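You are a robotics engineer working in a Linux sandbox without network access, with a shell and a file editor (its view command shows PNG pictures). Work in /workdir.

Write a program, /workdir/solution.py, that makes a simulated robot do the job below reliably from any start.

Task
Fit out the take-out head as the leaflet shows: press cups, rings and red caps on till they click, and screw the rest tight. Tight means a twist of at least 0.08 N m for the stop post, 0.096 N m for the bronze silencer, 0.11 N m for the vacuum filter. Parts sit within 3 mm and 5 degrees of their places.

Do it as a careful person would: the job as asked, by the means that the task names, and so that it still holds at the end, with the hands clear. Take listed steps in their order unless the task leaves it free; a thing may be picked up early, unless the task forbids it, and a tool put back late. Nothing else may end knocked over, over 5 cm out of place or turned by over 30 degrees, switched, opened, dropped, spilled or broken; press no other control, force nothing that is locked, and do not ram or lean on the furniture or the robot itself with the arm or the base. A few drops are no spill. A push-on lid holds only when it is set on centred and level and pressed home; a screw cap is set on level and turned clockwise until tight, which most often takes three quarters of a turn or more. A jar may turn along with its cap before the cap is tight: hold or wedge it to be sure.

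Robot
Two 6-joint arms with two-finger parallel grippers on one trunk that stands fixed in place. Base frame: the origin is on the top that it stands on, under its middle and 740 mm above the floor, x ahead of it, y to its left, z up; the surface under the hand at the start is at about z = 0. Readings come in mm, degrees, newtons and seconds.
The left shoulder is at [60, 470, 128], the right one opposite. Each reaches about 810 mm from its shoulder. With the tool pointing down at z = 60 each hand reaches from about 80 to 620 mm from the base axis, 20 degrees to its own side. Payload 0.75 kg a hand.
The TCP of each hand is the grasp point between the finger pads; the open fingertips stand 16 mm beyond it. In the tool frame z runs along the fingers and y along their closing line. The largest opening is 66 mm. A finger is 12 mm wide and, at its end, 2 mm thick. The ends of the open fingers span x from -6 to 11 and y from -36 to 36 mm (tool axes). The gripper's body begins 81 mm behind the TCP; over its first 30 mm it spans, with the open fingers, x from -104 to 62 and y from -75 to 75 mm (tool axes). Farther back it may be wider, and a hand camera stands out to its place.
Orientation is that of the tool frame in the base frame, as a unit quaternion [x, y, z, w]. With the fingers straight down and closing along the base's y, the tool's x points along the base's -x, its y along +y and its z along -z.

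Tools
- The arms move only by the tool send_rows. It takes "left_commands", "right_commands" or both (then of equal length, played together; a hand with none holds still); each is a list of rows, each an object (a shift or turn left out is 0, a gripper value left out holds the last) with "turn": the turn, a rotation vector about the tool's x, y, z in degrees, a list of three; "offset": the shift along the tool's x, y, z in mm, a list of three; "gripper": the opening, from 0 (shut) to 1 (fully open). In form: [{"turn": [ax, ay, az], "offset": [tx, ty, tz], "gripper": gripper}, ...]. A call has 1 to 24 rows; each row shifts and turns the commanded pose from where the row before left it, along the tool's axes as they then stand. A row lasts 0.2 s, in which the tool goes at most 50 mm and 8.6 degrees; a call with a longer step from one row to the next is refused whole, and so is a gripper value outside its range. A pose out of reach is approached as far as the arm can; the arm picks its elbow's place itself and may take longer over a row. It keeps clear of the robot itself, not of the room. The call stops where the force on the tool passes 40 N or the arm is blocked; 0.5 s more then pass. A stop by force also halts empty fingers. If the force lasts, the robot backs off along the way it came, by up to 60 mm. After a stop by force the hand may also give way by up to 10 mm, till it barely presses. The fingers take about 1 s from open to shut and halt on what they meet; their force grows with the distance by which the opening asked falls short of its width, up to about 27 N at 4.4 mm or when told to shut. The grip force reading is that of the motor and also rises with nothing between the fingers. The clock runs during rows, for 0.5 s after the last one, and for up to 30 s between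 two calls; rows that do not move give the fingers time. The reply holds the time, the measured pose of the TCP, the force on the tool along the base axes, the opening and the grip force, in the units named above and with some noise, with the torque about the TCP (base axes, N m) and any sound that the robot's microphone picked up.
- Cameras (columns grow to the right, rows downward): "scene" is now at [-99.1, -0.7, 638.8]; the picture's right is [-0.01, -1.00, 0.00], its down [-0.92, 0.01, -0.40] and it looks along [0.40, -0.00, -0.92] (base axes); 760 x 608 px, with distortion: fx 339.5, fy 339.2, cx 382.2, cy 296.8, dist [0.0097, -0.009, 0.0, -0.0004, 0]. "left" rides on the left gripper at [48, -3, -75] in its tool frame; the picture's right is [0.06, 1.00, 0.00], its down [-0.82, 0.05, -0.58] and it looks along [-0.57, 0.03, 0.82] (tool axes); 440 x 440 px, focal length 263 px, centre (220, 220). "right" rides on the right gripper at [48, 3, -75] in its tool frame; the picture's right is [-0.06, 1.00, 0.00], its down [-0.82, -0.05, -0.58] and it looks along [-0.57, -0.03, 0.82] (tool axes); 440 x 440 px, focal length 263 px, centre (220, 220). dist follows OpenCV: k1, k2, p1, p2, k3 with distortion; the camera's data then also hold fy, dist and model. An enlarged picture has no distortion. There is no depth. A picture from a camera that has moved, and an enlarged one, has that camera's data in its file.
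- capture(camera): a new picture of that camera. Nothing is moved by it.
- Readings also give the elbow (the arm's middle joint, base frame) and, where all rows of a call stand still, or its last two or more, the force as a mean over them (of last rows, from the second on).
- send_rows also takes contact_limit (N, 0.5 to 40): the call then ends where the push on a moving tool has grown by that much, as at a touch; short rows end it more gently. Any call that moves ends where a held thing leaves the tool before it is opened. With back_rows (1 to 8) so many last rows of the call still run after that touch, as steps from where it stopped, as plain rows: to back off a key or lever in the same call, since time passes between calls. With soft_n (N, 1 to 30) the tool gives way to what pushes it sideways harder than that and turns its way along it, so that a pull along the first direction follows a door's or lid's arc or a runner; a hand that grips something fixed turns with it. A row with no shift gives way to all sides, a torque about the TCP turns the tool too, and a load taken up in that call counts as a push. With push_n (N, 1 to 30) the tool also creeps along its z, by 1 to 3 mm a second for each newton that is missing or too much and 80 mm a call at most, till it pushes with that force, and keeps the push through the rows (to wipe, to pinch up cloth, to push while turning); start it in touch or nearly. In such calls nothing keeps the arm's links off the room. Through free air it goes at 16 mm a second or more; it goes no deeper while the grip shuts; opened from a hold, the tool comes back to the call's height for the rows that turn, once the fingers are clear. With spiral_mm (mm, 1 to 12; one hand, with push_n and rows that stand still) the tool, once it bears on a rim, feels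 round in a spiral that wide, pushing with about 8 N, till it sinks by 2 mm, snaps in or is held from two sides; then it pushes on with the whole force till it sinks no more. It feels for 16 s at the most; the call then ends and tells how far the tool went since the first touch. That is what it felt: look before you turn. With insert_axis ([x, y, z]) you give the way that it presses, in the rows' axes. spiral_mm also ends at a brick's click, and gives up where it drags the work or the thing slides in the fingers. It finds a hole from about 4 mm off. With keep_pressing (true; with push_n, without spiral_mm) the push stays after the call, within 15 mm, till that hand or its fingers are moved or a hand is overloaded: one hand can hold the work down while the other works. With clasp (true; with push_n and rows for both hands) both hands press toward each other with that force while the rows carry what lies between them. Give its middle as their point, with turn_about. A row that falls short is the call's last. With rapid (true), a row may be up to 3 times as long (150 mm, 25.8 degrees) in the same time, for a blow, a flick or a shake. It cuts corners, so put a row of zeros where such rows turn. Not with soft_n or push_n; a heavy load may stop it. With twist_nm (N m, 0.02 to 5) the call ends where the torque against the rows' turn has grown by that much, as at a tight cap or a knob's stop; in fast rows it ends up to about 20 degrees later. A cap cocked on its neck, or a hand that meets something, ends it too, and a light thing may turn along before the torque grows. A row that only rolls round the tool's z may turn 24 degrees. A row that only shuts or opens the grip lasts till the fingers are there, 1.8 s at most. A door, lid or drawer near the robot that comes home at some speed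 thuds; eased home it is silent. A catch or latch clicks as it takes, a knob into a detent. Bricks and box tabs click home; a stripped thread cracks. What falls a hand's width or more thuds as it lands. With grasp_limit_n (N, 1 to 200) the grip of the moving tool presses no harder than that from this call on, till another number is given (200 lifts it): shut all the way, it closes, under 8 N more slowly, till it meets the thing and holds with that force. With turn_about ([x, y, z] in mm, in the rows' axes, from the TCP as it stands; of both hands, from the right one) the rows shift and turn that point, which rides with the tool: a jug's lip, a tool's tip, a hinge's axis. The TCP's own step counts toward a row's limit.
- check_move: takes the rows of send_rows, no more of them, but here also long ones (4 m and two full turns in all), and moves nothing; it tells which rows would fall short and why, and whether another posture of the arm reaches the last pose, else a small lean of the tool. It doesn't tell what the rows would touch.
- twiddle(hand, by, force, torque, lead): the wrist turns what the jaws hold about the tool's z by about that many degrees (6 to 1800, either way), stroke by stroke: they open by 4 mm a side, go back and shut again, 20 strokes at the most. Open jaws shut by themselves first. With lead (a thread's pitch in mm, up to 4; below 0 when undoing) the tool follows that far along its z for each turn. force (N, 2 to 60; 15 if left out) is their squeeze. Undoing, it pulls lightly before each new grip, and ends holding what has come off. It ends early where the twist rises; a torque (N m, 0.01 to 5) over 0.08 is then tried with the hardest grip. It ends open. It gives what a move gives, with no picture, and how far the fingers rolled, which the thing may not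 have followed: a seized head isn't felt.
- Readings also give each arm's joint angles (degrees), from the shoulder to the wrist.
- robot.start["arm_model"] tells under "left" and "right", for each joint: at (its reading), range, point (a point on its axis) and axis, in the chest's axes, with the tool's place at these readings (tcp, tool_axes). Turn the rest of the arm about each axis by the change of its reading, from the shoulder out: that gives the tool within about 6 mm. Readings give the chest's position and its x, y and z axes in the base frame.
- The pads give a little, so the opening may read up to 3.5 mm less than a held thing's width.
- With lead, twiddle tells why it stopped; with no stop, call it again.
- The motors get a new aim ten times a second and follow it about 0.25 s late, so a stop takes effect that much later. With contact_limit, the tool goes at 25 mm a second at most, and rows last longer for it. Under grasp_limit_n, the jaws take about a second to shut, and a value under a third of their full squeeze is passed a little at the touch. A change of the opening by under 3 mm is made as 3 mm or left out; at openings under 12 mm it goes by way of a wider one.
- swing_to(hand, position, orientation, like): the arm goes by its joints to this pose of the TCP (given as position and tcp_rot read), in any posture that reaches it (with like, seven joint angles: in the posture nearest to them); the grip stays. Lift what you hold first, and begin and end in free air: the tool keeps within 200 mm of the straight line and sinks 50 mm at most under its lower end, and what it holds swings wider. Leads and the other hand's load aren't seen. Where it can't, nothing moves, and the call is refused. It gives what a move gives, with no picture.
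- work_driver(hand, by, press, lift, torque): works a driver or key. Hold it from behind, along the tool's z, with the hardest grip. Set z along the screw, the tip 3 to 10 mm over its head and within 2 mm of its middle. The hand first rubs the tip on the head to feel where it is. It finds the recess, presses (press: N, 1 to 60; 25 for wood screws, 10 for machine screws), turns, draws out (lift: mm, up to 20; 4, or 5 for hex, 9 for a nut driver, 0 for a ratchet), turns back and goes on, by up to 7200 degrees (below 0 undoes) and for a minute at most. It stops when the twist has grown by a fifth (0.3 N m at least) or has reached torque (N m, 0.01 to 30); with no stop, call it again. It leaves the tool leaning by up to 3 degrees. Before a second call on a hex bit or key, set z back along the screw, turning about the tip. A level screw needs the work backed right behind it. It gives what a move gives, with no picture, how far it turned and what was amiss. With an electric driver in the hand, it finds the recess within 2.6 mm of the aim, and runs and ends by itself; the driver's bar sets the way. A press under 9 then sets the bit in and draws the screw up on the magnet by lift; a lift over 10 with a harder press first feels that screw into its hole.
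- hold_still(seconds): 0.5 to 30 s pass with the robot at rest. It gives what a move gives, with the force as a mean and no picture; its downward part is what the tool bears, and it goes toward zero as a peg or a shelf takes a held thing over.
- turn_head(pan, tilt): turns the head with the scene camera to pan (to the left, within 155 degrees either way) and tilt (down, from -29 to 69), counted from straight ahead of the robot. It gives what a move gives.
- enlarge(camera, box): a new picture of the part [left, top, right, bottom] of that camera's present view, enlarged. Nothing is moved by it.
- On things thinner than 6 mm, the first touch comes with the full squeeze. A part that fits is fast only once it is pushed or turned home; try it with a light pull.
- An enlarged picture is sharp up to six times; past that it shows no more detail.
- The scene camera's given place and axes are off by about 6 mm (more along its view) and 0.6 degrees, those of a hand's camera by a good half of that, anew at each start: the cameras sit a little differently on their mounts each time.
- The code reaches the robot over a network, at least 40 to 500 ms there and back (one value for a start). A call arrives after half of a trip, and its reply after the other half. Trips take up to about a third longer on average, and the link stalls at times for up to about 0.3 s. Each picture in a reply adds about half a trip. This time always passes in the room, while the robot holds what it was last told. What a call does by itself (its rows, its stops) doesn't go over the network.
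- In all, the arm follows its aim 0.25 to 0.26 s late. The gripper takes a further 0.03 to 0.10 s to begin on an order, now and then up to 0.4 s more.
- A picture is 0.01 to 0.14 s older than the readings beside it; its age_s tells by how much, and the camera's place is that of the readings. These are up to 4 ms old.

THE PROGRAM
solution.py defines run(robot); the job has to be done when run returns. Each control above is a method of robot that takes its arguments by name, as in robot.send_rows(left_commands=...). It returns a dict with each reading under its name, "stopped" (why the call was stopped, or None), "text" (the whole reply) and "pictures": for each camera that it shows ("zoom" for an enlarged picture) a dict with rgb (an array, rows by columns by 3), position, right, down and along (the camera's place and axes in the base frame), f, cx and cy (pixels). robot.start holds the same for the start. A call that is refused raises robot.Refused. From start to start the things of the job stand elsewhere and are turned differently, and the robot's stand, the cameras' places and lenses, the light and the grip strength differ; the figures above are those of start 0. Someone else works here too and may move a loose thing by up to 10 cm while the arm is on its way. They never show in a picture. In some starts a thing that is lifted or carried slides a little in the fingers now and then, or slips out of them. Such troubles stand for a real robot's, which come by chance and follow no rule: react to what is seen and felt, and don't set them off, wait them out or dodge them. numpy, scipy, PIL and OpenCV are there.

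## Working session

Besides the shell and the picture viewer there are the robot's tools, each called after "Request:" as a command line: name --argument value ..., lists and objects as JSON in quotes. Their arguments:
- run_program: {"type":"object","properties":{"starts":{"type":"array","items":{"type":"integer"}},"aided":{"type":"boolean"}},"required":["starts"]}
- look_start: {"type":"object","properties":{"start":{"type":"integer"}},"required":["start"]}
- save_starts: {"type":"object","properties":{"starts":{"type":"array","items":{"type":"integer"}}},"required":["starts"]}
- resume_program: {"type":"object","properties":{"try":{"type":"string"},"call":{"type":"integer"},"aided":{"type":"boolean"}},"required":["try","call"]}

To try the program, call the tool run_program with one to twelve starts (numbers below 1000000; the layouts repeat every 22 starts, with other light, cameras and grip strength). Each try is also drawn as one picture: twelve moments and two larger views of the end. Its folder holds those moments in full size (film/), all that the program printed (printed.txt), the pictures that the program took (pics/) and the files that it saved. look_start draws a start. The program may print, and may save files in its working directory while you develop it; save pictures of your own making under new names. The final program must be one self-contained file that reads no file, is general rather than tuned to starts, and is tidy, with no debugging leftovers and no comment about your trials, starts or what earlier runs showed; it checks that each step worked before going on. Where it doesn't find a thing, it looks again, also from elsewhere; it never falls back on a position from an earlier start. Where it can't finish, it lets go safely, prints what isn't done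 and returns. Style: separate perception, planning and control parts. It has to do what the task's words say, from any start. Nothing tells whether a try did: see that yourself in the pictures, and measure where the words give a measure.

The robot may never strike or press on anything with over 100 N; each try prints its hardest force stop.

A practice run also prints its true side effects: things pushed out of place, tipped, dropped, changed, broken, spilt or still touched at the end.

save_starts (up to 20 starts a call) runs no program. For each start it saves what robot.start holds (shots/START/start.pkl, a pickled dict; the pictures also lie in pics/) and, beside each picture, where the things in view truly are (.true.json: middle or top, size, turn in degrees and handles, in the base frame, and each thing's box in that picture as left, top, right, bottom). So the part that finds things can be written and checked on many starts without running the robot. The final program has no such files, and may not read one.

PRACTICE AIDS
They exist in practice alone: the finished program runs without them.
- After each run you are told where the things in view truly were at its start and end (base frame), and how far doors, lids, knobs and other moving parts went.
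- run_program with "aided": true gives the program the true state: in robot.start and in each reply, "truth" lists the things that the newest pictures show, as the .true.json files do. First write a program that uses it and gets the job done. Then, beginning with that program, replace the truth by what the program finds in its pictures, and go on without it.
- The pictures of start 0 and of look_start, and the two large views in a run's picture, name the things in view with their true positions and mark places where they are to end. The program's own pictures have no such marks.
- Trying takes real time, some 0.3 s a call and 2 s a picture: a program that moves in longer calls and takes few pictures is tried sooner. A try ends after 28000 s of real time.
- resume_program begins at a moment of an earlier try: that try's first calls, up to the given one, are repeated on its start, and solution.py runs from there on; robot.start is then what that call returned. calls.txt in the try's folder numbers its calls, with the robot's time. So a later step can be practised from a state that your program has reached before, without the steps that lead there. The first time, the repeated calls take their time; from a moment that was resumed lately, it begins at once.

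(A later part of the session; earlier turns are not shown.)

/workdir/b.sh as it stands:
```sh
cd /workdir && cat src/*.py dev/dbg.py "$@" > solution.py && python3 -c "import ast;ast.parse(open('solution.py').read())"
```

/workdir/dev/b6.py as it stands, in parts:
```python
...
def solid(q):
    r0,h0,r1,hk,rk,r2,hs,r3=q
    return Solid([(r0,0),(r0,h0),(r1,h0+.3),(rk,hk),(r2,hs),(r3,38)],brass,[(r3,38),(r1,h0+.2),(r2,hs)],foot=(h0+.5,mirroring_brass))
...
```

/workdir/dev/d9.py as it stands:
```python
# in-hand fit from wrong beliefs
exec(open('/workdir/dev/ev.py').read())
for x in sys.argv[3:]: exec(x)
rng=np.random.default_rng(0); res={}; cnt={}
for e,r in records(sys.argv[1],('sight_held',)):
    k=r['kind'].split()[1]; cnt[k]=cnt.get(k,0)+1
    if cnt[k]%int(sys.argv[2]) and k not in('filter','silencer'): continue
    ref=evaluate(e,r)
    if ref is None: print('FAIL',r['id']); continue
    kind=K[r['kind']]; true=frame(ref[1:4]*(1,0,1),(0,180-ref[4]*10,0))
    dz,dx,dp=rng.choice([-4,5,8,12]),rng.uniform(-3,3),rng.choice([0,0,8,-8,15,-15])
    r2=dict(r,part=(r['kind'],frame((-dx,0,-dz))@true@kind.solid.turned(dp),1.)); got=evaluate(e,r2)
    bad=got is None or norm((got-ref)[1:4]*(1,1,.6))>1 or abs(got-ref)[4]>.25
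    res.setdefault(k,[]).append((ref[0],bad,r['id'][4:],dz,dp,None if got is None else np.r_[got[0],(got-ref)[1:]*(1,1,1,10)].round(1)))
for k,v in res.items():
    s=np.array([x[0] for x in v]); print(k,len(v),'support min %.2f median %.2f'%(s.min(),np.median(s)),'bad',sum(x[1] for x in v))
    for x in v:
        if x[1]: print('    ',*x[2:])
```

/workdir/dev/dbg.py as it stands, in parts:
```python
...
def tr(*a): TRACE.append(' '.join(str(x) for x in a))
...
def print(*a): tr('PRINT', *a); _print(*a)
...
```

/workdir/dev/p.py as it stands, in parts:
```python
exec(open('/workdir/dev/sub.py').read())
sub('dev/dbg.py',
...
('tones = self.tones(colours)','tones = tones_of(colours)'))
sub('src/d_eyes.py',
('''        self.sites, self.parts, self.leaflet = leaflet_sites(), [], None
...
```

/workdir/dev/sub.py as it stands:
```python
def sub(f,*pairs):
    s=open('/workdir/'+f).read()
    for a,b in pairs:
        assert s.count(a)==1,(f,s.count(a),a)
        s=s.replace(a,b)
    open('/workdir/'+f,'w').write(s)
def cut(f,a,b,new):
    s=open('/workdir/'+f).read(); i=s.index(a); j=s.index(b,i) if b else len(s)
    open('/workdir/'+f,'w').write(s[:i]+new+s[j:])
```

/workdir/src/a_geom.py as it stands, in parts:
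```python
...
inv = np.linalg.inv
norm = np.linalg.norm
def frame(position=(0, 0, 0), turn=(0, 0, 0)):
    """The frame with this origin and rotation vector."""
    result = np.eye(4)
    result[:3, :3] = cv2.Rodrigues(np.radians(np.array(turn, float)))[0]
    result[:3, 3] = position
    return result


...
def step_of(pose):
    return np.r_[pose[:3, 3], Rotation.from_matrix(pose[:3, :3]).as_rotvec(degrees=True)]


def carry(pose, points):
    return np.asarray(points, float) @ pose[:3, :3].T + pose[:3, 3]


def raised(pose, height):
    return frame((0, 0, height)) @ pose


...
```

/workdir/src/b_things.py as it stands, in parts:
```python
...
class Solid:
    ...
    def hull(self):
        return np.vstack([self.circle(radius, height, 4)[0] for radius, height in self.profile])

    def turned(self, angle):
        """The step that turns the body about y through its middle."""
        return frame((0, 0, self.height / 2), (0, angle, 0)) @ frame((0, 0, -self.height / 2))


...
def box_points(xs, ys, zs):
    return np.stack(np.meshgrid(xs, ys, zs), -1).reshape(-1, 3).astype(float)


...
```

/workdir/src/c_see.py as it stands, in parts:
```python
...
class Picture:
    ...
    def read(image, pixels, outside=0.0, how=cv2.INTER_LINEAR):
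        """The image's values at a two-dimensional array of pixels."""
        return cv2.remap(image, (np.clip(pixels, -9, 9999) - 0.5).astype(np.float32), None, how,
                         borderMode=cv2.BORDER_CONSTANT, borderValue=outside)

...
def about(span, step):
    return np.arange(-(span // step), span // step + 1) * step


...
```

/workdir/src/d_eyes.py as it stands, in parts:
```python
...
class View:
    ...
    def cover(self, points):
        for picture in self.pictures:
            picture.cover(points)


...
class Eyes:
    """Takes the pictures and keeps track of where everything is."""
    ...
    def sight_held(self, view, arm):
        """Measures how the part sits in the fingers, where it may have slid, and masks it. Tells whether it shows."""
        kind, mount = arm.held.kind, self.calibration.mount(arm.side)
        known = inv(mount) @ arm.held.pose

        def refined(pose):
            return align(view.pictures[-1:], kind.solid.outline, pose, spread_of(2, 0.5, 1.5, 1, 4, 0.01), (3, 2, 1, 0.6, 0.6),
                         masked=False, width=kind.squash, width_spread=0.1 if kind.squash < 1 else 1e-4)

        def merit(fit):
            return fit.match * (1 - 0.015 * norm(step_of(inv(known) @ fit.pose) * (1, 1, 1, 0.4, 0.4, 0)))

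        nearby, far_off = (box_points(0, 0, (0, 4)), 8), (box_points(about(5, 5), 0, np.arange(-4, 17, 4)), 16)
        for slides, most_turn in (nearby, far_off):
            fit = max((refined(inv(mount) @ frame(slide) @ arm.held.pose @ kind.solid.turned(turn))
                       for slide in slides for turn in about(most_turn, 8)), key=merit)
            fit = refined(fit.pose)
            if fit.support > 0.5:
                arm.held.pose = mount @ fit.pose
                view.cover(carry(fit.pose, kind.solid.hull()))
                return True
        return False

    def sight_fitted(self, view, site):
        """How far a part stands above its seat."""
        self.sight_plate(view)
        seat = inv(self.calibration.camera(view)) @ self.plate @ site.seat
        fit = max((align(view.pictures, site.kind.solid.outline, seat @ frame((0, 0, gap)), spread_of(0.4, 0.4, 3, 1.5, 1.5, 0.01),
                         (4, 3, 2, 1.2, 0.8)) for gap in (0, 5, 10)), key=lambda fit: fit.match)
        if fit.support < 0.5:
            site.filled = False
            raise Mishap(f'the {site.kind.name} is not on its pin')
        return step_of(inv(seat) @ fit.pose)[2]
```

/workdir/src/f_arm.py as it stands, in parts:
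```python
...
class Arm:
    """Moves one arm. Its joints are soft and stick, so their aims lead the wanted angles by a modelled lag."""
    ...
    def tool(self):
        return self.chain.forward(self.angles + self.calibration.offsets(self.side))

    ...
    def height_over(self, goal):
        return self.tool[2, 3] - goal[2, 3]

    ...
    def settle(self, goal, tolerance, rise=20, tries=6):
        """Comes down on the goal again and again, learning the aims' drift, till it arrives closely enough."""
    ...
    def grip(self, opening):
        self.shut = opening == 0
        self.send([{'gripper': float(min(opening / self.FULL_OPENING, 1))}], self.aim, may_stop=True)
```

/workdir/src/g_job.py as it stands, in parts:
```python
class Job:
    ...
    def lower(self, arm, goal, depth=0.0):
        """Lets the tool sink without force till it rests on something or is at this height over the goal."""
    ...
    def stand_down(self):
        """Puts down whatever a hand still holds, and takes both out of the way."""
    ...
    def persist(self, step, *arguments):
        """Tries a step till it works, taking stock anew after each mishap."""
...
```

```bash
cd /workdir; python3 - <<'E'
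exec(open('dev/sub.py').read())
cut('src/d_eyes.py',"        nearby, far_off = (box","    def sight_fitted",'''        nearby, far_off = (box_points(0, 0, about(4, 4)), 8), (box_points(about(5, 5), 0, np.arange(-8, 17, 4)), 16)
        for slides, most_turn in (nearby, far_off):
            fit = max((refined(inv(mount) @ frame(slide) @ arm.held.pose @ kind.solid.turned(turn))
                       for slide in slides for turn in about(most_turn, 8)), key=merit)
            fit = refined(refined(fit.pose).pose)
            if fit.support > 0.92 and moved(fit) < 2:
                break
        if fit.support < 0.6:
            return False
        arm.held.pose = mount @ fit.pose
        view.cover(carry(fit.pose, kind.solid.hull()))
        return True

''')
sub('src/d_eyes.py',('''        def merit(fit):
            return fit.match * (1 - 0.015 * norm(step_of(inv(known) @ fit.pose) * (1, 1, 1, 0.4, 0.4, 0)))
''','''        def moved(fit):
            return norm(step_of(inv(known) @ fit.pose) * (1, 1, 1, 0.4, 0.4, 0))

        def merit(fit):
            return fit.match * (1 - 0.015 * moved(fit))
'''))
E
time python3 dev/d9.py 023,026 3
```

```text
cup 38 support min 0.80 median 0.99 bad 0
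ring 34 support min 0.96 median 0.99 bad 0
cap 18 support min 0.87 median 0.96 bad 0
silencer 25 support min 0.79 median 0.88 bad 0
filter 24 support min 0.80 median 0.92 bad 0
post 19 support min 0.70 median 1.00 bad 0
real	7m1.434s
user	6m56.557s
sys	0m0.397s
```

```bash
cd /workdir; cat > dev/faults.py <<'E'

FAULT = {}
def inject(robot, plan):
    rng = np.random.default_rng(int(abs(sum(robot.start['left_position']) * 10 + robot.start['right_position'][0] * 1000)))
    todo = plan(rng); tr('FAULTS', todo)
    fit0, glide0, line0, press0, survey0 = Job.fit, Arm.glide, Job.line_up, Job.press, Eyes.survey
    def fit(j, site):
        FAULT['now'] = todo.pop(j.eyes.sites.index(site), None)
        if FAULT['now'] == 'hide':
            FAULT['hidden'] = site.kind; j.eyes.parts = [p for p in j.eyes.parts if p.kind is not site.kind]; tr('FAULT hide')
        try: fit0(j, site)
        finally: FAULT['hidden'] = None
    def survey(e):
        survey0(e); e.parts = [p for p in e.parts if p.kind is not FAULT.get('hidden')]
    def glide(a, stances):
        if FAULT.get('now') == 'drop' and a.held and len(stances) > 2:
            FAULT['now'] = None; k = rng.integers(1, len(stances)); glide0(a, stances[:k]); tr('FAULT drop at', a.tool[:3, 3])
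            a.grip(a.opening + 14); a.grip(0); stances = stances[k:]
        glide0(a, stances)
    def line_up(j, a, site, roll):
        g = line0(j, a, site, roll)
        if FAULT.get('now') == 'miss':
            FAULT['now'] = None; t = rng.uniform(0, 6.3); d = np.r_[np.cos(t), np.sin(t), 0] * rng.uniform(2.5, 4.5); tr('FAULT miss', d)
            h = a.height_over(g); g = frame(d) @ g; a.settle(raised(g, h), .6)
        return g
    def press(j, a, goal, jam=np.inf):
        if FAULT.get('now') == 'weak':
            FAULT['now'] = None; tr('FAULT weak'); j.lower(a, goal, 2.5); return True
        return press0(j, a, goal, jam)
    Job.fit, Arm.glide, Job.line_up, Job.press, Eyes.survey = fit, glide, line_up, press, survey
def plan_a(rng):
    t = {}
    for idx in ([0, 1, 2, 3], [4, 5, 6, 7], [8, 9]):
        a, b = rng.permutation(idx)[:2]; t[int(a)] = 'drop'; t[int(b)] = str(rng.choice(['miss', 'weak']))
    s = rng.permutation([10, 11, 12, 13]); t[int(s[0])] = t[int(s[1])] = 'drop'; t[int(s[2])] = 'miss'; t[int(s[3])] = str(rng.choice(['hide', 'none']))
    return t
def _run(robot):
    inject(robot, plan_a); j = Job(robot); j.persist(j.prepare)
    for site in j.eyes.sites:
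        try: j.persist(j.fit, site)
        except Mishap as e:
            print('GAVE UP', site.kind.name)
            try: j.stand_down()
            except Mishap as e: print('no stand down', e)
    j.stand_down(); print('not done', [s.kind.name for s in j.eyes.sites if not s.done])
E
./b.sh dev/faults.py
```

```text
(no output)
```

Request:
run_program --starts '[0,6,7,11,12,15,17,18,19,21]' --aided true

```text
start 0: the program ran to its end; ended at 2081 s after 1237 calls; force stops 0; side effects: none; picture: runs/027_start0/film.png
truly, at the start (base frame, mm): take-out head plate middle [144.0, -1.0, 25.0], turned -98.0 degrees; suction cup middle [362.0, 200.0, 13.0], turned -55.0 degrees; centring ring middle [143.0, -203.0, 18.0], turned -83.0 degrees; suction cup middle [129.0, 252.0, 13.0], turned -112.0 degrees; centring ring middle [127.0, -278.0, 18.0], turned -79.0 degrees; suction cup middle [307.0, 150.0, 13.0], turned -70.0 degrees; centring ring middle [199.0, -272.0, 18.0], turned -95.0 degrees; suction cup middle [230.0, 175.0, 13.0], turned -91.0 degrees; centring ring middle [252.0, -345.0, 18.0], turned -75.0 degrees; blanking cap middle [183.0, 224.0, 10.0], turned -83.0 degrees; stop post middle [49.0, 195.0, 21.0], turned -124.0 degrees; blanking cap middle [265.0, 135.0, 10.0], turned -91.0 degrees; stop post middle [141.0, 174.0, 21.0], turned -116.0 degrees; bronze silencer middle [212.0, -215.0, 19.0], turned -57.0 degrees; vacuum filter middle [207.0, 333.0, 20.0], turned -93.0 degrees; leaflet middle [468.0, -148.0, 133.0], turned -108.0 degrees
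truly, at the end (base frame, mm): take-out head plate middle [146.0, -1.0, 25.0], turned -98.0 degrees; suction cup middle [123.0, 36.0, 52.0], turned -94.0 degrees; centring ring middle [105.0, -99.0, 50.0], turned -72.0 degrees; suction cup middle [132.0, 104.0, 52.0], turned -134.0 degrees; centring ring middle [132.0, 104.0, 50.0], turned -100.0 degrees; suction cup middle [114.0, -31.0, 52.0], turned -134.0 degrees; centring ring middle [114.0, -31.0, 50.0], turned -21.0 degrees; suction cup middle [105.0, -99.0, 52.0], turned -79.0 degrees; centring ring middle [123.0, 36.0, 50.0], turned -24.0 degrees; blanking cap middle [179.0, -28.0, 42.0], turned -94.0 degrees; stop post middle [166.0, -129.0, 53.0], turned 52.0 degrees; blanking cap middle [185.0, 16.0, 42.0], turned -162.0 degrees; stop post middle [198.0, 117.0, 53.0], turned 171.0 degrees; bronze silencer middle [173.0, -77.0, 51.0], turned 62.0 degrees; vacuum filter middle [191.0, 64.0, 52.0], turned 30.0 degrees; insulating tape middle [580.0, -570.0, 10.0], turned -90.0 degrees
Setback: the suction cup is not home
Setback: the suction cup has slipped out of the fingers
Setback: the centring ring has slipped out of the fingers
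Setback: the blanking cap has slipped out of the fingers
Setback: the bronze silencer is not on its pin
Setback: the vacuum filter has slipped out of the fingers
Setback: the stop post has slipped out of the fingers
Setback: the stop post is not between the fingers
Setback: the stop post is not where it was
Setback: the stop post is not where it was
not done []
cpu 108 s

start 6: the program ran to its end; ended at 1725 s after 1145 calls; force stops 0; side effects: none; picture: runs/027_start6/film.png
truly, at the start (base frame, mm): take-out head plate middle [166.0, -37.0, 25.0], turned -88.0 degrees; suction cup middle [371.0, 324.0, 13.0], turned -110.0 degrees; centring ring middle [141.0, -253.0, 18.0], turned -65.0 degrees; suction cup middle [256.0, 278.0, 13.0], turned -85.0 degrees; centring ring middle [163.0, -351.0, 18.0], turned -115.0 degrees; suction cup middle [136.0, 235.0, 13.0], turned -98.0 degrees; centring ring middle [266.0, -259.0, 18.0], turned -75.0 degrees; suction cup middle [248.0, 136.0, 13.0], turned -109.0 degrees; centring ring middle [331.0, -356.0, 18.0], turned -112.0 degrees; blanking cap middle [48.0, 182.0, 10.0], turned -93.0 degrees; stop post middle [37.0, 230.0, 21.0], turned -86.0 degrees; blanking cap middle [198.0, 130.0, 10.0], turned -90.0 degrees; stop post middle [87.0, 172.0, 21.0], turned -68.0 degrees; bronze silencer middle [-6.0, -287.0, 19.0], turned -118.0 degrees; vacuum filter middle [94.0, 312.0, 20.0], turned -67.0 degrees; leaflet middle [456.0, 39.0, 133.0], turned -98.0 degrees
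truly, at the end (base frame, mm): take-out head plate middle [170.0, -38.0, 25.0], turned -89.0 degrees; suction cup middle [140.0, 64.0, 52.0], turned 178.0 degrees; centring ring middle [144.0, -140.0, 50.0], turned -59.0 degrees; suction cup middle [141.0, -4.0, 52.0], turned -119.0 degrees; centring ring middle [141.0, -4.0, 50.0], turned -84.0 degrees; suction cup middle [143.0, -72.0, 52.0], turned 24.0 degrees; centring ring middle [143.0, -72.0, 50.0], turned -42.0 degrees; suction cup middle [144.0, -140.0, 52.0], turned -113.0 degrees; centring ring middle [140.0, 64.0, 50.0], turned -54.0 degrees; blanking cap middle [206.0, -15.0, 42.0], turned -135.0 degrees; stop post middle [208.0, -161.0, 53.0], turned 100.0 degrees; blanking cap middle [206.0, -59.0, 42.0], turned -54.0 degrees; stop post middle [204.0, 87.0, 53.0], turned 45.0 degrees; bronze silencer middle [207.0, -109.0, 51.0], turned 100.0 degrees; vacuum filter middle [205.0, 33.0, 52.0], turned 89.0 degrees; insulating tape middle [580.0, -570.0, 10.0], turned -90.0 degrees
Setback: the suction cup has slipped out of the fingers
Setback: the centring ring has slipped out of the fingers
Setback: the blanking cap has slipped out of the fingers
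Setback: the blanking cap is not home
Setback: the bronze silencer has slipped out of the fingers
Setback: the stop post has slipped out of the fingers
Setback: there is no clear way for a hand
Setback: there is no clear way for a hand
Setback: there is no clear way for a hand
Setback: the stop post is not where it was
not done []
cpu 98 s

start 7: the program ran to its end; ended at 2231 s after 1229 calls; force stops 0; side effects: none; picture: runs/027_start7/film.png
truly, at the start (base frame, mm): take-out head plate middle [179.0, 25.0, 25.0], turned -107.0 degrees; suction cup middle [254.0, 430.0, 13.0], turned -72.0 degrees; centring ring middle [168.0, -178.0, 18.0], turned -91.0 degrees; suction cup middle [357.0, 302.0, 13.0], turned -118.0 degrees; centring ring middle [114.0, -292.0, 18.0], turned -117.0 degrees; suction cup middle [390.0, 223.0, 13.0], turned -57.0 degrees; centring ring middle [241.0, -183.0, 18.0], turned -96.0 degrees; suction cup middle [267.0, 258.0, 13.0], turned -87.0 degrees; centring ring middle [249.0, -301.0, 18.0], turned -103.0 degrees; blanking cap middle [278.0, 216.0, 10.0], turned -119.0 degrees; stop post middle [205.0, 226.0, 21.0], turned -117.0 degrees; blanking cap middle [54.0, 176.0, 10.0], turned -93.0 degrees; stop post middle [88.0, 263.0, 21.0], turned -119.0 degrees; bronze silencer middle [74.0, -199.0, 19.0], turned -56.0 degrees; vacuum filter middle [59.0, 325.0, 20.0], turned -68.0 degrees; insulating tape middle [580.0, -470.0, 10.0], turned -90.0 degrees
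truly, at the end (base frame, mm): take-out head plate middle [183.0, 24.0, 25.0], turned -106.0 degrees; suction cup middle [185.0, 130.0, 52.0], turned -131.0 degrees; centring ring middle [147.0, 0.0, 50.0], turned 2.0 degrees; suction cup middle [166.0, 65.0, 52.0], turned -164.0 degrees; centring ring middle [166.0, 65.0, 50.0], turned 166.0 degrees; suction cup middle [147.0, 0.0, 52.0], turned -142.0 degrees; centring ring middle [127.0, -66.0, 50.0], turned -72.0 degrees; suction cup middle [127.0, -66.0, 52.0], turned -125.0 degrees; centring ring middle [185.0, 130.0, 50.0], turned -175.0 degrees; blanking cap middle [211.0, -7.0, 42.0], turned -159.0 degrees; stop post middle [253.0, 133.0, 53.0], turned 130.0 degrees; blanking cap middle [224.0, 35.0, 42.0], turned -80.0 degrees; stop post middle [183.0, -105.0, 53.0], turned 58.0 degrees; bronze silencer middle [197.0, -55.0, 51.0], turned 145.0 degrees; vacuum filter middle [238.0, 81.0, 52.0], turned -44.0 degrees; insulating tape middle [580.0, -470.0, 10.0], turned -90.0 degrees
Setback: the suction cup has slipped out of the fingers
Setback: the plate is not where it was
Setback: the plate is not where it was
Setback: the centring ring has slipped out of the fingers
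Setback: the blanking cap has slipped out of the fingers
Setback: the bronze silencer has slipped out of the fingers
Setback: the stop post is not on its pin
Setback: the stop post has slipped out of the fingers
Setback: the stop post is not where it was
not done []
cpu 85 s

start 11: the program ran to its end; ended at 2219 s after 1388 calls; force stops 0; side effects: none; picture: runs/027_start11/film.png
truly, at the start (base frame, mm): take-out head plate middle [185.0, -31.0, 25.0], turned -92.0 degrees; suction cup middle [310.0, 414.0, 13.0], turned -94.0 degrees; centring ring middle [112.0, -265.0, 18.0], turned -59.0 degrees; suction cup middle [182.0, 339.0, 13.0], turned -115.0 degrees; centring ring middle [124.0, -338.0, 18.0], turned -59.0 degrees; suction cup middle [331.0, 169.0, 13.0], turned -65.0 degrees; centring ring middle [194.0, -227.0, 18.0], turned -59.0 degrees; suction cup middle [207.0, 163.0, 13.0], turned -97.0 degrees; centring ring middle [210.0, -337.0, 18.0], turned -86.0 degrees; blanking cap middle [140.0, 183.0, 10.0], turned -90.0 degrees; stop post middle [2.0, 243.0, 21.0], turned -81.0 degrees; blanking cap middle [150.0, 136.0, 10.0], turned -114.0 degrees; stop post middle [115.0, 255.0, 21.0], turned -64.0 degrees; bronze silencer middle [-10.0, -159.0, 19.0], turned -104.0 degrees; vacuum filter middle [127.0, 340.0, 20.0], turned -76.0 degrees; leaflet middle [478.0, -26.0, 133.0], turned -88.0 degrees
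truly, at the end (base frame, mm): take-out head plate middle [188.0, -33.0, 25.0], turned -93.0 degrees; suction cup middle [162.0, 2.0, 52.0], turned -159.0 degrees; centring ring middle [155.0, -134.0, 50.0], turned -61.0 degrees; suction cup middle [166.0, 70.0, 52.0], turned -114.0 degrees; centring ring middle [162.0, 2.0, 50.0], turned -47.0 degrees; suction cup middle [159.0, -66.0, 52.0], turned 46.0 degrees; centring ring middle [159.0, -66.0, 50.0], turned -29.0 degrees; suction cup middle [155.0, -134.0, 52.0], turned 1.0 degrees; centring ring middle [166.0, 70.0, 50.0], turned 48.0 degrees; blanking cap middle [225.0, -13.0, 42.0], turned 49.0 degrees; stop post middle [218.0, -159.0, 53.0], turned 114.0 degrees; blanking cap middle [223.0, -57.0, 42.0], turned -10.0 degrees; stop post middle [231.0, 89.0, 53.0], turned -163.0 degrees; bronze silencer middle [221.0, -107.0, 51.0], turned -42.0 degrees; vacuum filter middle [228.0, 35.0, 52.0], turned 68.0 degrees; insulating tape middle [580.0, -520.0, 10.0], turned -90.0 degrees
Setback: the suction cup has slipped out of the fingers
Setback: the centring ring is not where it was
Setback: the centring ring has slipped out of the fingers
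Setback: the blanking cap has slipped out of the fingers
Setback: the bronze silencer has slipped out of the fingers
Setback: the vacuum filter has slipped out of the fingers
Setback: the stop post is not on its pin
Setback: the stop post is not on its pin
not done []
cpu 103 s

start 12: the program ran to its end; ended at 2391 s after 1184 calls; force stops 1, the hardest at 41 N; side effects: none; picture: runs/027_start12/film.png
truly, at the start (base frame, mm): take-out head plate middle [178.0, -86.0, 25.0], turned -63.0 degrees; suction cup middle [381.0, 304.0, 13.0], turned -55.0 degrees; centring ring middle [91.0, -286.0, 18.0], turned -122.0 degrees; suction cup middle [270.0, 286.0, 13.0], turned -59.0 degrees; centring ring middle [182.0, -283.0, 18.0], turned -89.0 degrees; suction cup middle [300.0, 236.0, 13.0], turned -73.0 degrees; centring ring middle [282.0, -298.0, 18.0], turned -102.0 degrees; suction cup middle [237.0, 99.0, 13.0], turned -120.0 degrees; centring ring middle [193.0, -365.0, 18.0], turned -121.0 degrees; blanking cap middle [256.0, 173.0, 10.0], turned -70.0 degrees; stop post middle [74.0, 186.0, 21.0], turned -69.0 degrees; blanking cap middle [170.0, 199.0, 10.0], turned -95.0 degrees; stop post middle [25.0, 168.0, 21.0], turned -120.0 degrees; bronze silencer middle [21.0, -244.0, 19.0], turned -69.0 degrees; vacuum filter middle [160.0, 282.0, 20.0], turned -87.0 degrees; leaflet middle [472.0, -37.0, 133.0], turned -104.0 degrees
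truly, at the end (base frame, mm): take-out head plate middle [181.0, -86.0, 25.0], turned -64.0 degrees; suction cup middle [141.0, -68.0, 52.0], turned -83.0 degrees; centring ring middle [171.0, -129.0, 50.0], turned -130.0 degrees; suction cup middle [110.0, -7.0, 52.0], turned 79.0 degrees; centring ring middle [201.0, -190.0, 50.0], turned 59.0 degrees; suction cup middle [171.0, -129.0, 52.0], turned -90.0 degrees; centring ring middle [141.0, -68.0, 50.0], turned -91.0 degrees; suction cup middle [201.0, -190.0, 52.0], turned -126.0 degrees; centring ring middle [110.0, -7.0, 50.0], turned -77.0 degrees; blanking cap middle [223.0, -90.0, 42.0], turned -62.0 degrees; stop post middle [268.0, -181.0, 53.0], turned 124.0 degrees; blanking cap middle [203.0, -50.0, 42.0], turned 147.0 degrees; stop post middle [158.0, 41.0, 53.0], turned 124.0 degrees; bronze silencer middle [245.0, -135.0, 51.0], turned 79.0 degrees; vacuum filter middle [182.0, -7.0, 52.0], turned 130.0 degrees; insulating tape middle [580.0, -570.0, 10.0], turned -90.0 degrees
Setback: the suction cup has slipped out of the fingers
Setback: the centring ring has slipped out of the fingers
Setback: the centring ring is not home
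Setback: the centring ring is not home
Setback: the blanking cap has slipped out of the fingers
Setback: the blanking cap is not on its pin
Setback: the bronze silencer has slipped out of the fingers
Setback: the vacuum filter has slipped out of the fingers
not done []
cpu 94 s

start 15: the program ran to its end; ended at 1553 s after 1020 calls; force stops 0; side effects: none; picture: runs/027_start15/film.png
truly, at the start (base frame, mm): take-out head plate middle [152.0, 2.0, 25.0], turned -100.0 degrees; suction cup middle [354.0, 443.0, 13.0], turned -111.0 degrees; centring ring middle [107.0, -192.0, 18.0], turned -99.0 degrees; suction cup middle [126.0, 289.0, 13.0], turned -84.0 degrees; centring ring middle [132.0, -285.0, 18.0], turned -92.0 degrees; suction cup middle [302.0, 261.0, 13.0], turned -94.0 degrees; centring ring middle [246.0, -192.0, 18.0], turned -70.0 degrees; suction cup middle [239.0, 203.0, 13.0], turned -58.0 degrees; centring ring middle [243.0, -258.0, 18.0], turned -63.0 degrees; blanking cap middle [167.0, 348.0, 10.0], turned -72.0 degrees; stop post middle [127.0, 205.0, 21.0], turned -125.0 degrees; blanking cap middle [210.0, 308.0, 10.0], turned -106.0 degrees; stop post middle [53.0, 244.0, 21.0], turned -115.0 degrees; bronze silencer middle [-18.0, -159.0, 19.0], turned -55.0 degrees; vacuum filter middle [66.0, 306.0, 20.0], turned -54.0 degrees; insulating tape middle [580.0, -470.0, 10.0], turned -90.0 degrees
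truly, at the end (base frame, mm): take-out head plate middle [155.0, 1.0, 25.0], turned -99.0 degrees; suction cup middle [132.0, 39.0, 52.0], turned 175.0 degrees; centring ring middle [110.0, -95.0, 50.0], turned -96.0 degrees; suction cup middle [121.0, -28.0, 52.0], turned -114.0 degrees; centring ring middle [132.0, 39.0, 50.0], turned -78.0 degrees; suction cup middle [143.0, 106.0, 52.0], turned 180.0 degrees; centring ring middle [121.0, -28.0, 50.0], turned -43.0 degrees; suction cup middle [110.0, -95.0, 52.0], turned -48.0 degrees; centring ring middle [143.0, 106.0, 50.0], turned -173.0 degrees; blanking cap middle [194.0, 17.0, 42.0], turned -98.0 degrees; stop post middle [210.0, 117.0, 53.0], turned -176.0 degrees; blanking cap middle [187.0, -27.0, 42.0], turned -132.0 degrees; stop post middle [170.0, -127.0, 53.0], turned 70.0 degrees; bronze silencer middle [178.0, -76.0, 51.0], turned 51.0 degrees; vacuum filter middle [201.0, 64.0, 52.0], turned 94.0 degrees; insulating tape middle [580.0, -470.0, 10.0], turned -90.0 degrees
Setback: the suction cup is not home
Setback: the suction cup has slipped out of the fingers
Setback: the centring ring has slipped out of the fingers
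Setback: the centring ring is not between the fingers
Setback: the blanking cap has slipped out of the fingers
Setback: the blanking cap is not home
Setback: the vacuum filter has slipped out of the fingers
Setback: the stop post has slipped out of the fingers
Setback: the stop post is not where it was
not done []
cpu 94 s

start 17: the program ran to its end; ended at 2042 s after 1299 calls; force stops 0; side effects: none; picture: runs/027_start17/film.png
truly, at the start (base frame, mm): take-out head plate middle [152.0, 3.0, 25.0], turned -74.0 degrees; suction cup middle [279.0, 392.0, 13.0], turned -77.0 degrees; centring ring middle [79.0, -215.0, 18.0], turned -60.0 degrees; suction cup middle [304.0, 260.0, 13.0], turned -74.0 degrees; centring ring middle [52.0, -320.0, 18.0], turned -92.0 degrees; suction cup middle [133.0, 331.0, 13.0], turned -69.0 degrees; centring ring middle [228.0, -195.0, 18.0], turned -85.0 degrees; suction cup middle [131.0, 214.0, 13.0], turned -75.0 degrees; centring ring middle [200.0, -320.0, 18.0], turned -99.0 degrees; blanking cap middle [71.0, 284.0, 10.0], turned -96.0 degrees; stop post middle [-11.0, 175.0, 21.0], turned -71.0 degrees; blanking cap middle [278.0, 163.0, 10.0], turned -65.0 degrees; stop post middle [33.0, 116.0, 21.0], turned -81.0 degrees; bronze silencer middle [117.0, -275.0, 19.0], turned -71.0 degrees; vacuum filter middle [177.0, 382.0, 20.0], turned -107.0 degrees; insulating tape middle [580.0, -520.0, 10.0], turned -90.0 degrees
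truly, at the end (base frame, mm): take-out head plate middle [156.0, 7.0, 25.0], turned -74.0 degrees; suction cup middle [102.0, 97.0, 52.0], turned -142.0 degrees; centring ring middle [139.0, -34.0, 50.0], turned -63.0 degrees; suction cup middle [139.0, -34.0, 52.0], turned -116.0 degrees; centring ring middle [102.0, 97.0, 50.0], turned 27.0 degrees; suction cup middle [120.0, 32.0, 52.0], turned -109.0 degrees; centring ring middle [157.0, -99.0, 50.0], turned -64.0 degrees; suction cup middle [157.0, -99.0, 52.0], turned -53.0 degrees; centring ring middle [120.0, 32.0, 50.0], turned -61.0 degrees; blanking cap middle [197.0, -5.0, 42.0], turned -87.0 degrees; stop post middle [158.0, 136.0, 53.0], turned -167.0 degrees; blanking cap middle [185.0, 38.0, 42.0], turned -63.0 degrees; stop post middle [224.0, -103.0, 53.0], turned -19.0 degrees; bronze silencer middle [163.0, -155.0, 21.0], turned 8.0 degrees; vacuum filter middle [172.0, 84.0, 52.0], turned -159.0 degrees; insulating tape middle [580.0, -520.0, 10.0], turned -90.0 degrees
Setback: the suction cup has slipped out of the fingers
Setback: the centring ring has slipped out of the fingers
Setback: the blanking cap has slipped out of the fingers
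Setback: the blanking cap is not home
Setback: the bronze silencer has slipped out of the fingers
Setback: no loose bronze silencer is to be seen
Setback: no loose bronze silencer is to be seen
Setback: no loose bronze silencer is to be seen
Setback: no loose bronze silencer is to be seen
Setback: the bronze silencer is not where it was
Setback: no loose bronze silencer is to be seen
GAVE UP bronze silencer
Setback: the vacuum filter has slipped out of the fingers
Setback: the vacuum filter is not where it was
not done ['bronze silencer']
cpu 118 s

start 18: the program ran to its end; ended at 1455 s after 1015 calls; force stops 2, the hardest at 44 N; side effects: none; picture: runs/027_start18/film.png
truly, at the start (base frame, mm): take-out head plate middle [177.0, -12.0, 25.0], turned -82.0 degrees; suction cup middle [358.0, 378.0, 13.0], turned -91.0 degrees; centring ring middle [52.0, -230.0, 18.0], turned -59.0 degrees; suction cup middle [198.0, 321.0, 13.0], turned -57.0 degrees; centring ring middle [115.0, -334.0, 18.0], turned -59.0 degrees; suction cup middle [224.0, 168.0, 13.0], turned -107.0 degrees; centring ring middle [229.0, -251.0, 18.0], turned -98.0 degrees; suction cup middle [175.0, 171.0, 13.0], turned -106.0 degrees; centring ring middle [330.0, -195.0, 18.0], turned -103.0 degrees; blanking cap middle [261.0, 291.0, 10.0], turned -51.0 degrees; stop post middle [66.0, 156.0, 21.0], turned -112.0 degrees; blanking cap middle [224.0, 261.0, 10.0], turned -101.0 degrees; stop post middle [55.0, 212.0, 21.0], turned -80.0 degrees; bronze silencer middle [1.0, -156.0, 19.0], turned -96.0 degrees; vacuum filter middle [84.0, 328.0, 20.0], turned -105.0 degrees; insulating tape middle [580.0, -520.0, 10.0], turned -90.0 degrees
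truly, at the end (base frame, mm): take-out head plate middle [158.0, -79.0, 25.0], turned -80.0 degrees; suction cup middle [124.0, -51.0, 52.0], turned -176.0 degrees; centring ring middle [136.0, -118.0, 50.0], turned -162.0 degrees; suction cup middle [148.0, -185.0, 52.0], turned 39.0 degrees; centring ring middle [112.0, 16.0, 50.0], turned -28.0 degrees; suction cup middle [136.0, -118.0, 52.0], turned 33.0 degrees; centring ring middle [148.0, -185.0, 50.0], turned -74.0 degrees; suction cup middle [112.0, 16.0, 52.0], turned 26.0 degrees; centring ring middle [124.0, -51.0, 50.0], turned -35.0 degrees; blanking cap middle [189.0, -51.0, 42.0], turned -86.0 degrees; stop post middle [148.0, -22.0, 42.0], turned 90.0 degrees; blanking cap middle [197.0, -95.0, 42.0], turned -118.0 degrees; stop post middle [215.0, -195.0, 53.0], turned -98.0 degrees; bronze silencer middle [206.0, -144.0, 51.0], turned 78.0 degrees; vacuum filter middle [163.0, 24.0, 47.0], turned -171.0 degrees; insulating tape middle [580.0, -520.0, 10.0], turned -90.0 degrees
Setback: the suction cup has slipped out of the fingers
Setback: the suction cup is not where it was
Setback: the suction cup is not home
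Setback: the centring ring is not home
Setback: the centring ring has slipped out of the fingers
Setback: the centring ring is not home
Setback: the blanking cap is not home
Setback: the blanking cap has slipped out of the fingers
Setback: the bronze silencer has slipped out of the fingers
Setback: the vacuum filter is not on its pin
Setback: there is no clear way for a hand
Setback: there is no clear way for a hand
Setback: there is no clear way for a hand
Setback: there is no clear way for a hand
Setback: there is no clear way for a hand
Setback: there is no clear way for a hand
GAVE UP vacuum filter
Setback: the stop post has slipped out of the fingers
Setback: no loose stop post is to be seen
Setback: there is no clear way for a hand
Setback: the stop post is not where it was
Setback: there is no clear way for a hand
Setback: the right arm was stopped: stopped in row 9 (right hand): the force on the tool passed its limit at 40 N (the readings are from after the stop); the commanded pose is now the measured one
Setback: there is no clear way for a hand
Setback: there is no clear way for a hand
GAVE UP stop post
not done ['vacuum filter', 'stop post']
cpu 112 s

start 19: the program ran to its end; ended at 1509 s after 920 calls; force stops 1, the hardest at 40 N; side effects: none; picture: runs/027_start19/film.png
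truly, at the start (base frame, mm): take-out head plate middle [185.0, 59.0, 25.0], turned -117.0 degrees; suction cup middle [153.0, 376.0, 13.0], turned -98.0 degrees; centring ring middle [154.0, -182.0, 18.0], turned -102.0 degrees; suction cup middle [283.0, 382.0, 13.0], turned -98.0 degrees; centring ring middle [156.0, -307.0, 18.0], turned -95.0 degrees; suction cup middle [273.0, 333.0, 13.0], turned -85.0 degrees; centring ring middle [268.0, -170.0, 18.0], turned -106.0 degrees; suction cup middle [277.0, 244.0, 13.0], turned -124.0 degrees; centring ring middle [238.0, -254.0, 18.0], turned -113.0 degrees; blanking cap middle [133.0, 277.0, 10.0], turned -56.0 degrees; stop post middle [98.0, 315.0, 21.0], turned -104.0 degrees; blanking cap middle [83.0, 251.0, 10.0], turned -90.0 degrees; stop post middle [9.0, 185.0, 21.0], turned -90.0 degrees; bronze silencer middle [68.0, -185.0, 19.0], turned -114.0 degrees; vacuum filter middle [51.0, 322.0, 20.0], turned -116.0 degrees; insulating tape middle [580.0, -470.0, 10.0], turned -90.0 degrees
truly, at the end (base frame, mm): take-out head plate middle [186.0, 58.0, 25.0], turned -117.0 degrees; suction cup middle [117.0, 358.0, 9.0], turned -75.0 degrees; centring ring middle [115.0, -21.0, 50.0], turned -89.0 degrees; suction cup middle [176.0, 101.0, 52.0], turned -119.0 degrees; centring ring middle [207.0, 162.0, 50.0], turned -76.0 degrees; suction cup middle [146.0, 40.0, 52.0], turned -101.0 degrees; centring ring middle [146.0, 40.0, 51.0], turned -80.0 degrees; suction cup middle [115.0, -21.0, 52.0], turned -163.0 degrees; centring ring middle [176.0, 101.0, 50.0], turned -23.0 degrees; blanking cap middle [228.0, 61.0, 42.0], turned -68.0 degrees; stop post middle [274.0, 153.0, 53.0], turned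 -138.0 degrees; blanking cap middle [208.0, 22.0, 42.0], turned -70.0 degrees; stop post middle [162.0, -69.0, 53.0], turned 109.0 degrees; bronze silencer middle [186.0, -23.0, 51.0], turned 52.0 degrees; vacuum filter middle [250.0, 104.0, 52.0], turned -96.0 degrees; insulating tape middle [580.0, -470.0, 10.0], turned -90.0 degrees
Setback: the suction cup has slipped out of the fingers
Setback: there is no clear way for a hand
Setback: there is no clear way for a hand
Setback: there is no clear way for a hand
Setback: there is no clear way for a hand
Setback: there is no clear way for a hand
Setback: there is no clear way for a hand
Setback: there is no clear way for a hand
GAVE UP suction cup
Setback: the centring ring is not home
Setback: the centring ring has slipped out of the fingers
Setback: the blanking cap has slipped out of the fingers
Setback: the blanking cap is not home
Setback: the vacuum filter has slipped out of the fingers
Setback: the stop post has slipped out of the fingers
Setback: the stop post is not where it was
not done ['suction cup']
cpu 88 s

start 21: the program ran to its end; ended at 2218 s after 1399 calls; force stops 0; side effects: none; picture: runs/027_start21/film.png
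truly, at the start (base frame, mm): take-out head plate middle [175.0, -51.0, 25.0], turned -93.0 degrees; suction cup middle [334.0, 335.0, 13.0], turned -122.0 degrees; centring ring middle [159.0, -264.0, 18.0], turned -99.0 degrees; suction cup middle [216.0, 308.0, 13.0], turned -87.0 degrees; centring ring middle [166.0, -351.0, 18.0], turned -99.0 degrees; suction cup middle [183.0, 121.0, 13.0], turned -105.0 degrees; centring ring middle [341.0, -271.0, 18.0], turned -75.0 degrees; suction cup middle [150.0, 185.0, 13.0], turned -91.0 degrees; centring ring middle [284.0, -392.0, 18.0], turned -60.0 degrees; blanking cap middle [262.0, 204.0, 10.0], turned -77.0 degrees; stop post middle [145.0, 267.0, 21.0], turned -84.0 degrees; blanking cap middle [98.0, 160.0, 10.0], turned -58.0 degrees; stop post middle [105.0, 197.0, 21.0], turned -90.0 degrees; bronze silencer middle [80.0, -270.0, 19.0], turned -128.0 degrees; vacuum filter middle [47.0, 228.0, 20.0], turned -73.0 degrees; leaflet middle [457.0, 44.0, 133.0], turned -105.0 degrees
truly, at the end (base frame, mm): take-out head plate middle [176.0, -51.0, 25.0], turned -93.0 degrees; suction cup middle [150.0, -16.0, 52.0], turned -178.0 degrees; centring ring middle [142.0, -151.0, 50.0], turned -88.0 degrees; suction cup middle [146.0, -84.0, 52.0], turned -109.0 degrees; centring ring middle [146.0, -84.0, 50.0], turned -72.0 degrees; suction cup middle [142.0, -151.0, 52.0], turned -104.0 degrees; centring ring middle [150.0, -16.0, 50.0], turned -26.0 degrees; suction cup middle [154.0, 52.0, 52.0], turned 47.0 degrees; centring ring middle [154.0, 52.0, 50.0], turned 3.0 degrees; blanking cap middle [213.0, -31.0, 42.0], turned -102.0 degrees; stop post middle [219.0, 70.0, 53.0], turned 165.0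 degrees; blanking cap middle [211.0, -75.0, 42.0], turned -36.0 degrees; stop post middle [205.0, -177.0, 53.0], turned -159.0 degrees; bronze silencer middle [181.0, -93.0, 43.0], turned 12.0 degrees; vacuum filter middle [415.0, -414.0, 15.0], turned 10.0 degrees; insulating tape middle [580.0, -570.0, 10.0], turned -90.0 degrees
Setback: the suction cup has slipped out of the fingers
Setback: the centring ring is not home
Setback: the centring ring is not where it was
Setback: the blanking cap has slipped out of the fingers
Setback: the bronze silencer is not on its pin
Setback: there is no clear way for a hand
Setback: there is no clear way for a hand
Setback: there is no clear way for a hand
Setback: there is no clear way for a hand
Setback: there is no clear way for a hand
Setback: there is no clear way for a hand
GAVE UP bronze silencer
Setback: the vacuum filter has slipped out of the fingers
Setback: the vacuum filter is not where it was
Setback: the vacuum filter is not where it was
Setback: the vacuum filter is not where it was
Setback: the vacuum filter is not where it was
Setback: the vacuum filter is not where it was
Setback: the vacuum filter does not get to where it is needed
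GAVE UP vacuum filter
Setback: the stop post has slipped out of the fingers
Setback: the stop post is not where it was
Setback: the stop post is not where it was
not done ['bronze silencer', 'vacuum filter']
cpu 130 s
```

```bash
cd /workdir; ls; wc -l src/*.py; cat b.sh; ls runs | tail -40
```

```text
b.sh
data
dev
mont.py
pics
runs
shots
solution.py
src
src_021
start0
v
  113 src/a_geom.py
  324 src/b_things.py
  256 src/c_see.py
  300 src/d_eyes.py
  326 src/e_plan.py
  176 src/f_arm.py
  352 src/g_job.py
 1847 total
cd /workdir && cat src/*.py dev/dbg.py "$@" > solution.py && python3 -c "import ast;ast.parse(open('solution.py').read())"
019_start2
020_start2
021_start0
021_start10
021_start12
021_start13
021_start14
021_start16
021_start19
021_start20
021_start3
021_start4
021_start8
021_start9
022_start0
023_start1
023_start10
023_start13
023_start14
023_start16
023_start2
023_start20
023_start3
023_start4
023_start5
023_start8
023_start9
024_start20
025_start8
026_start8
027_start0
027_start11
027_start12
027_start15
027_start17
027_start18
027_start19
027_start21
027_start6
027_start7
```

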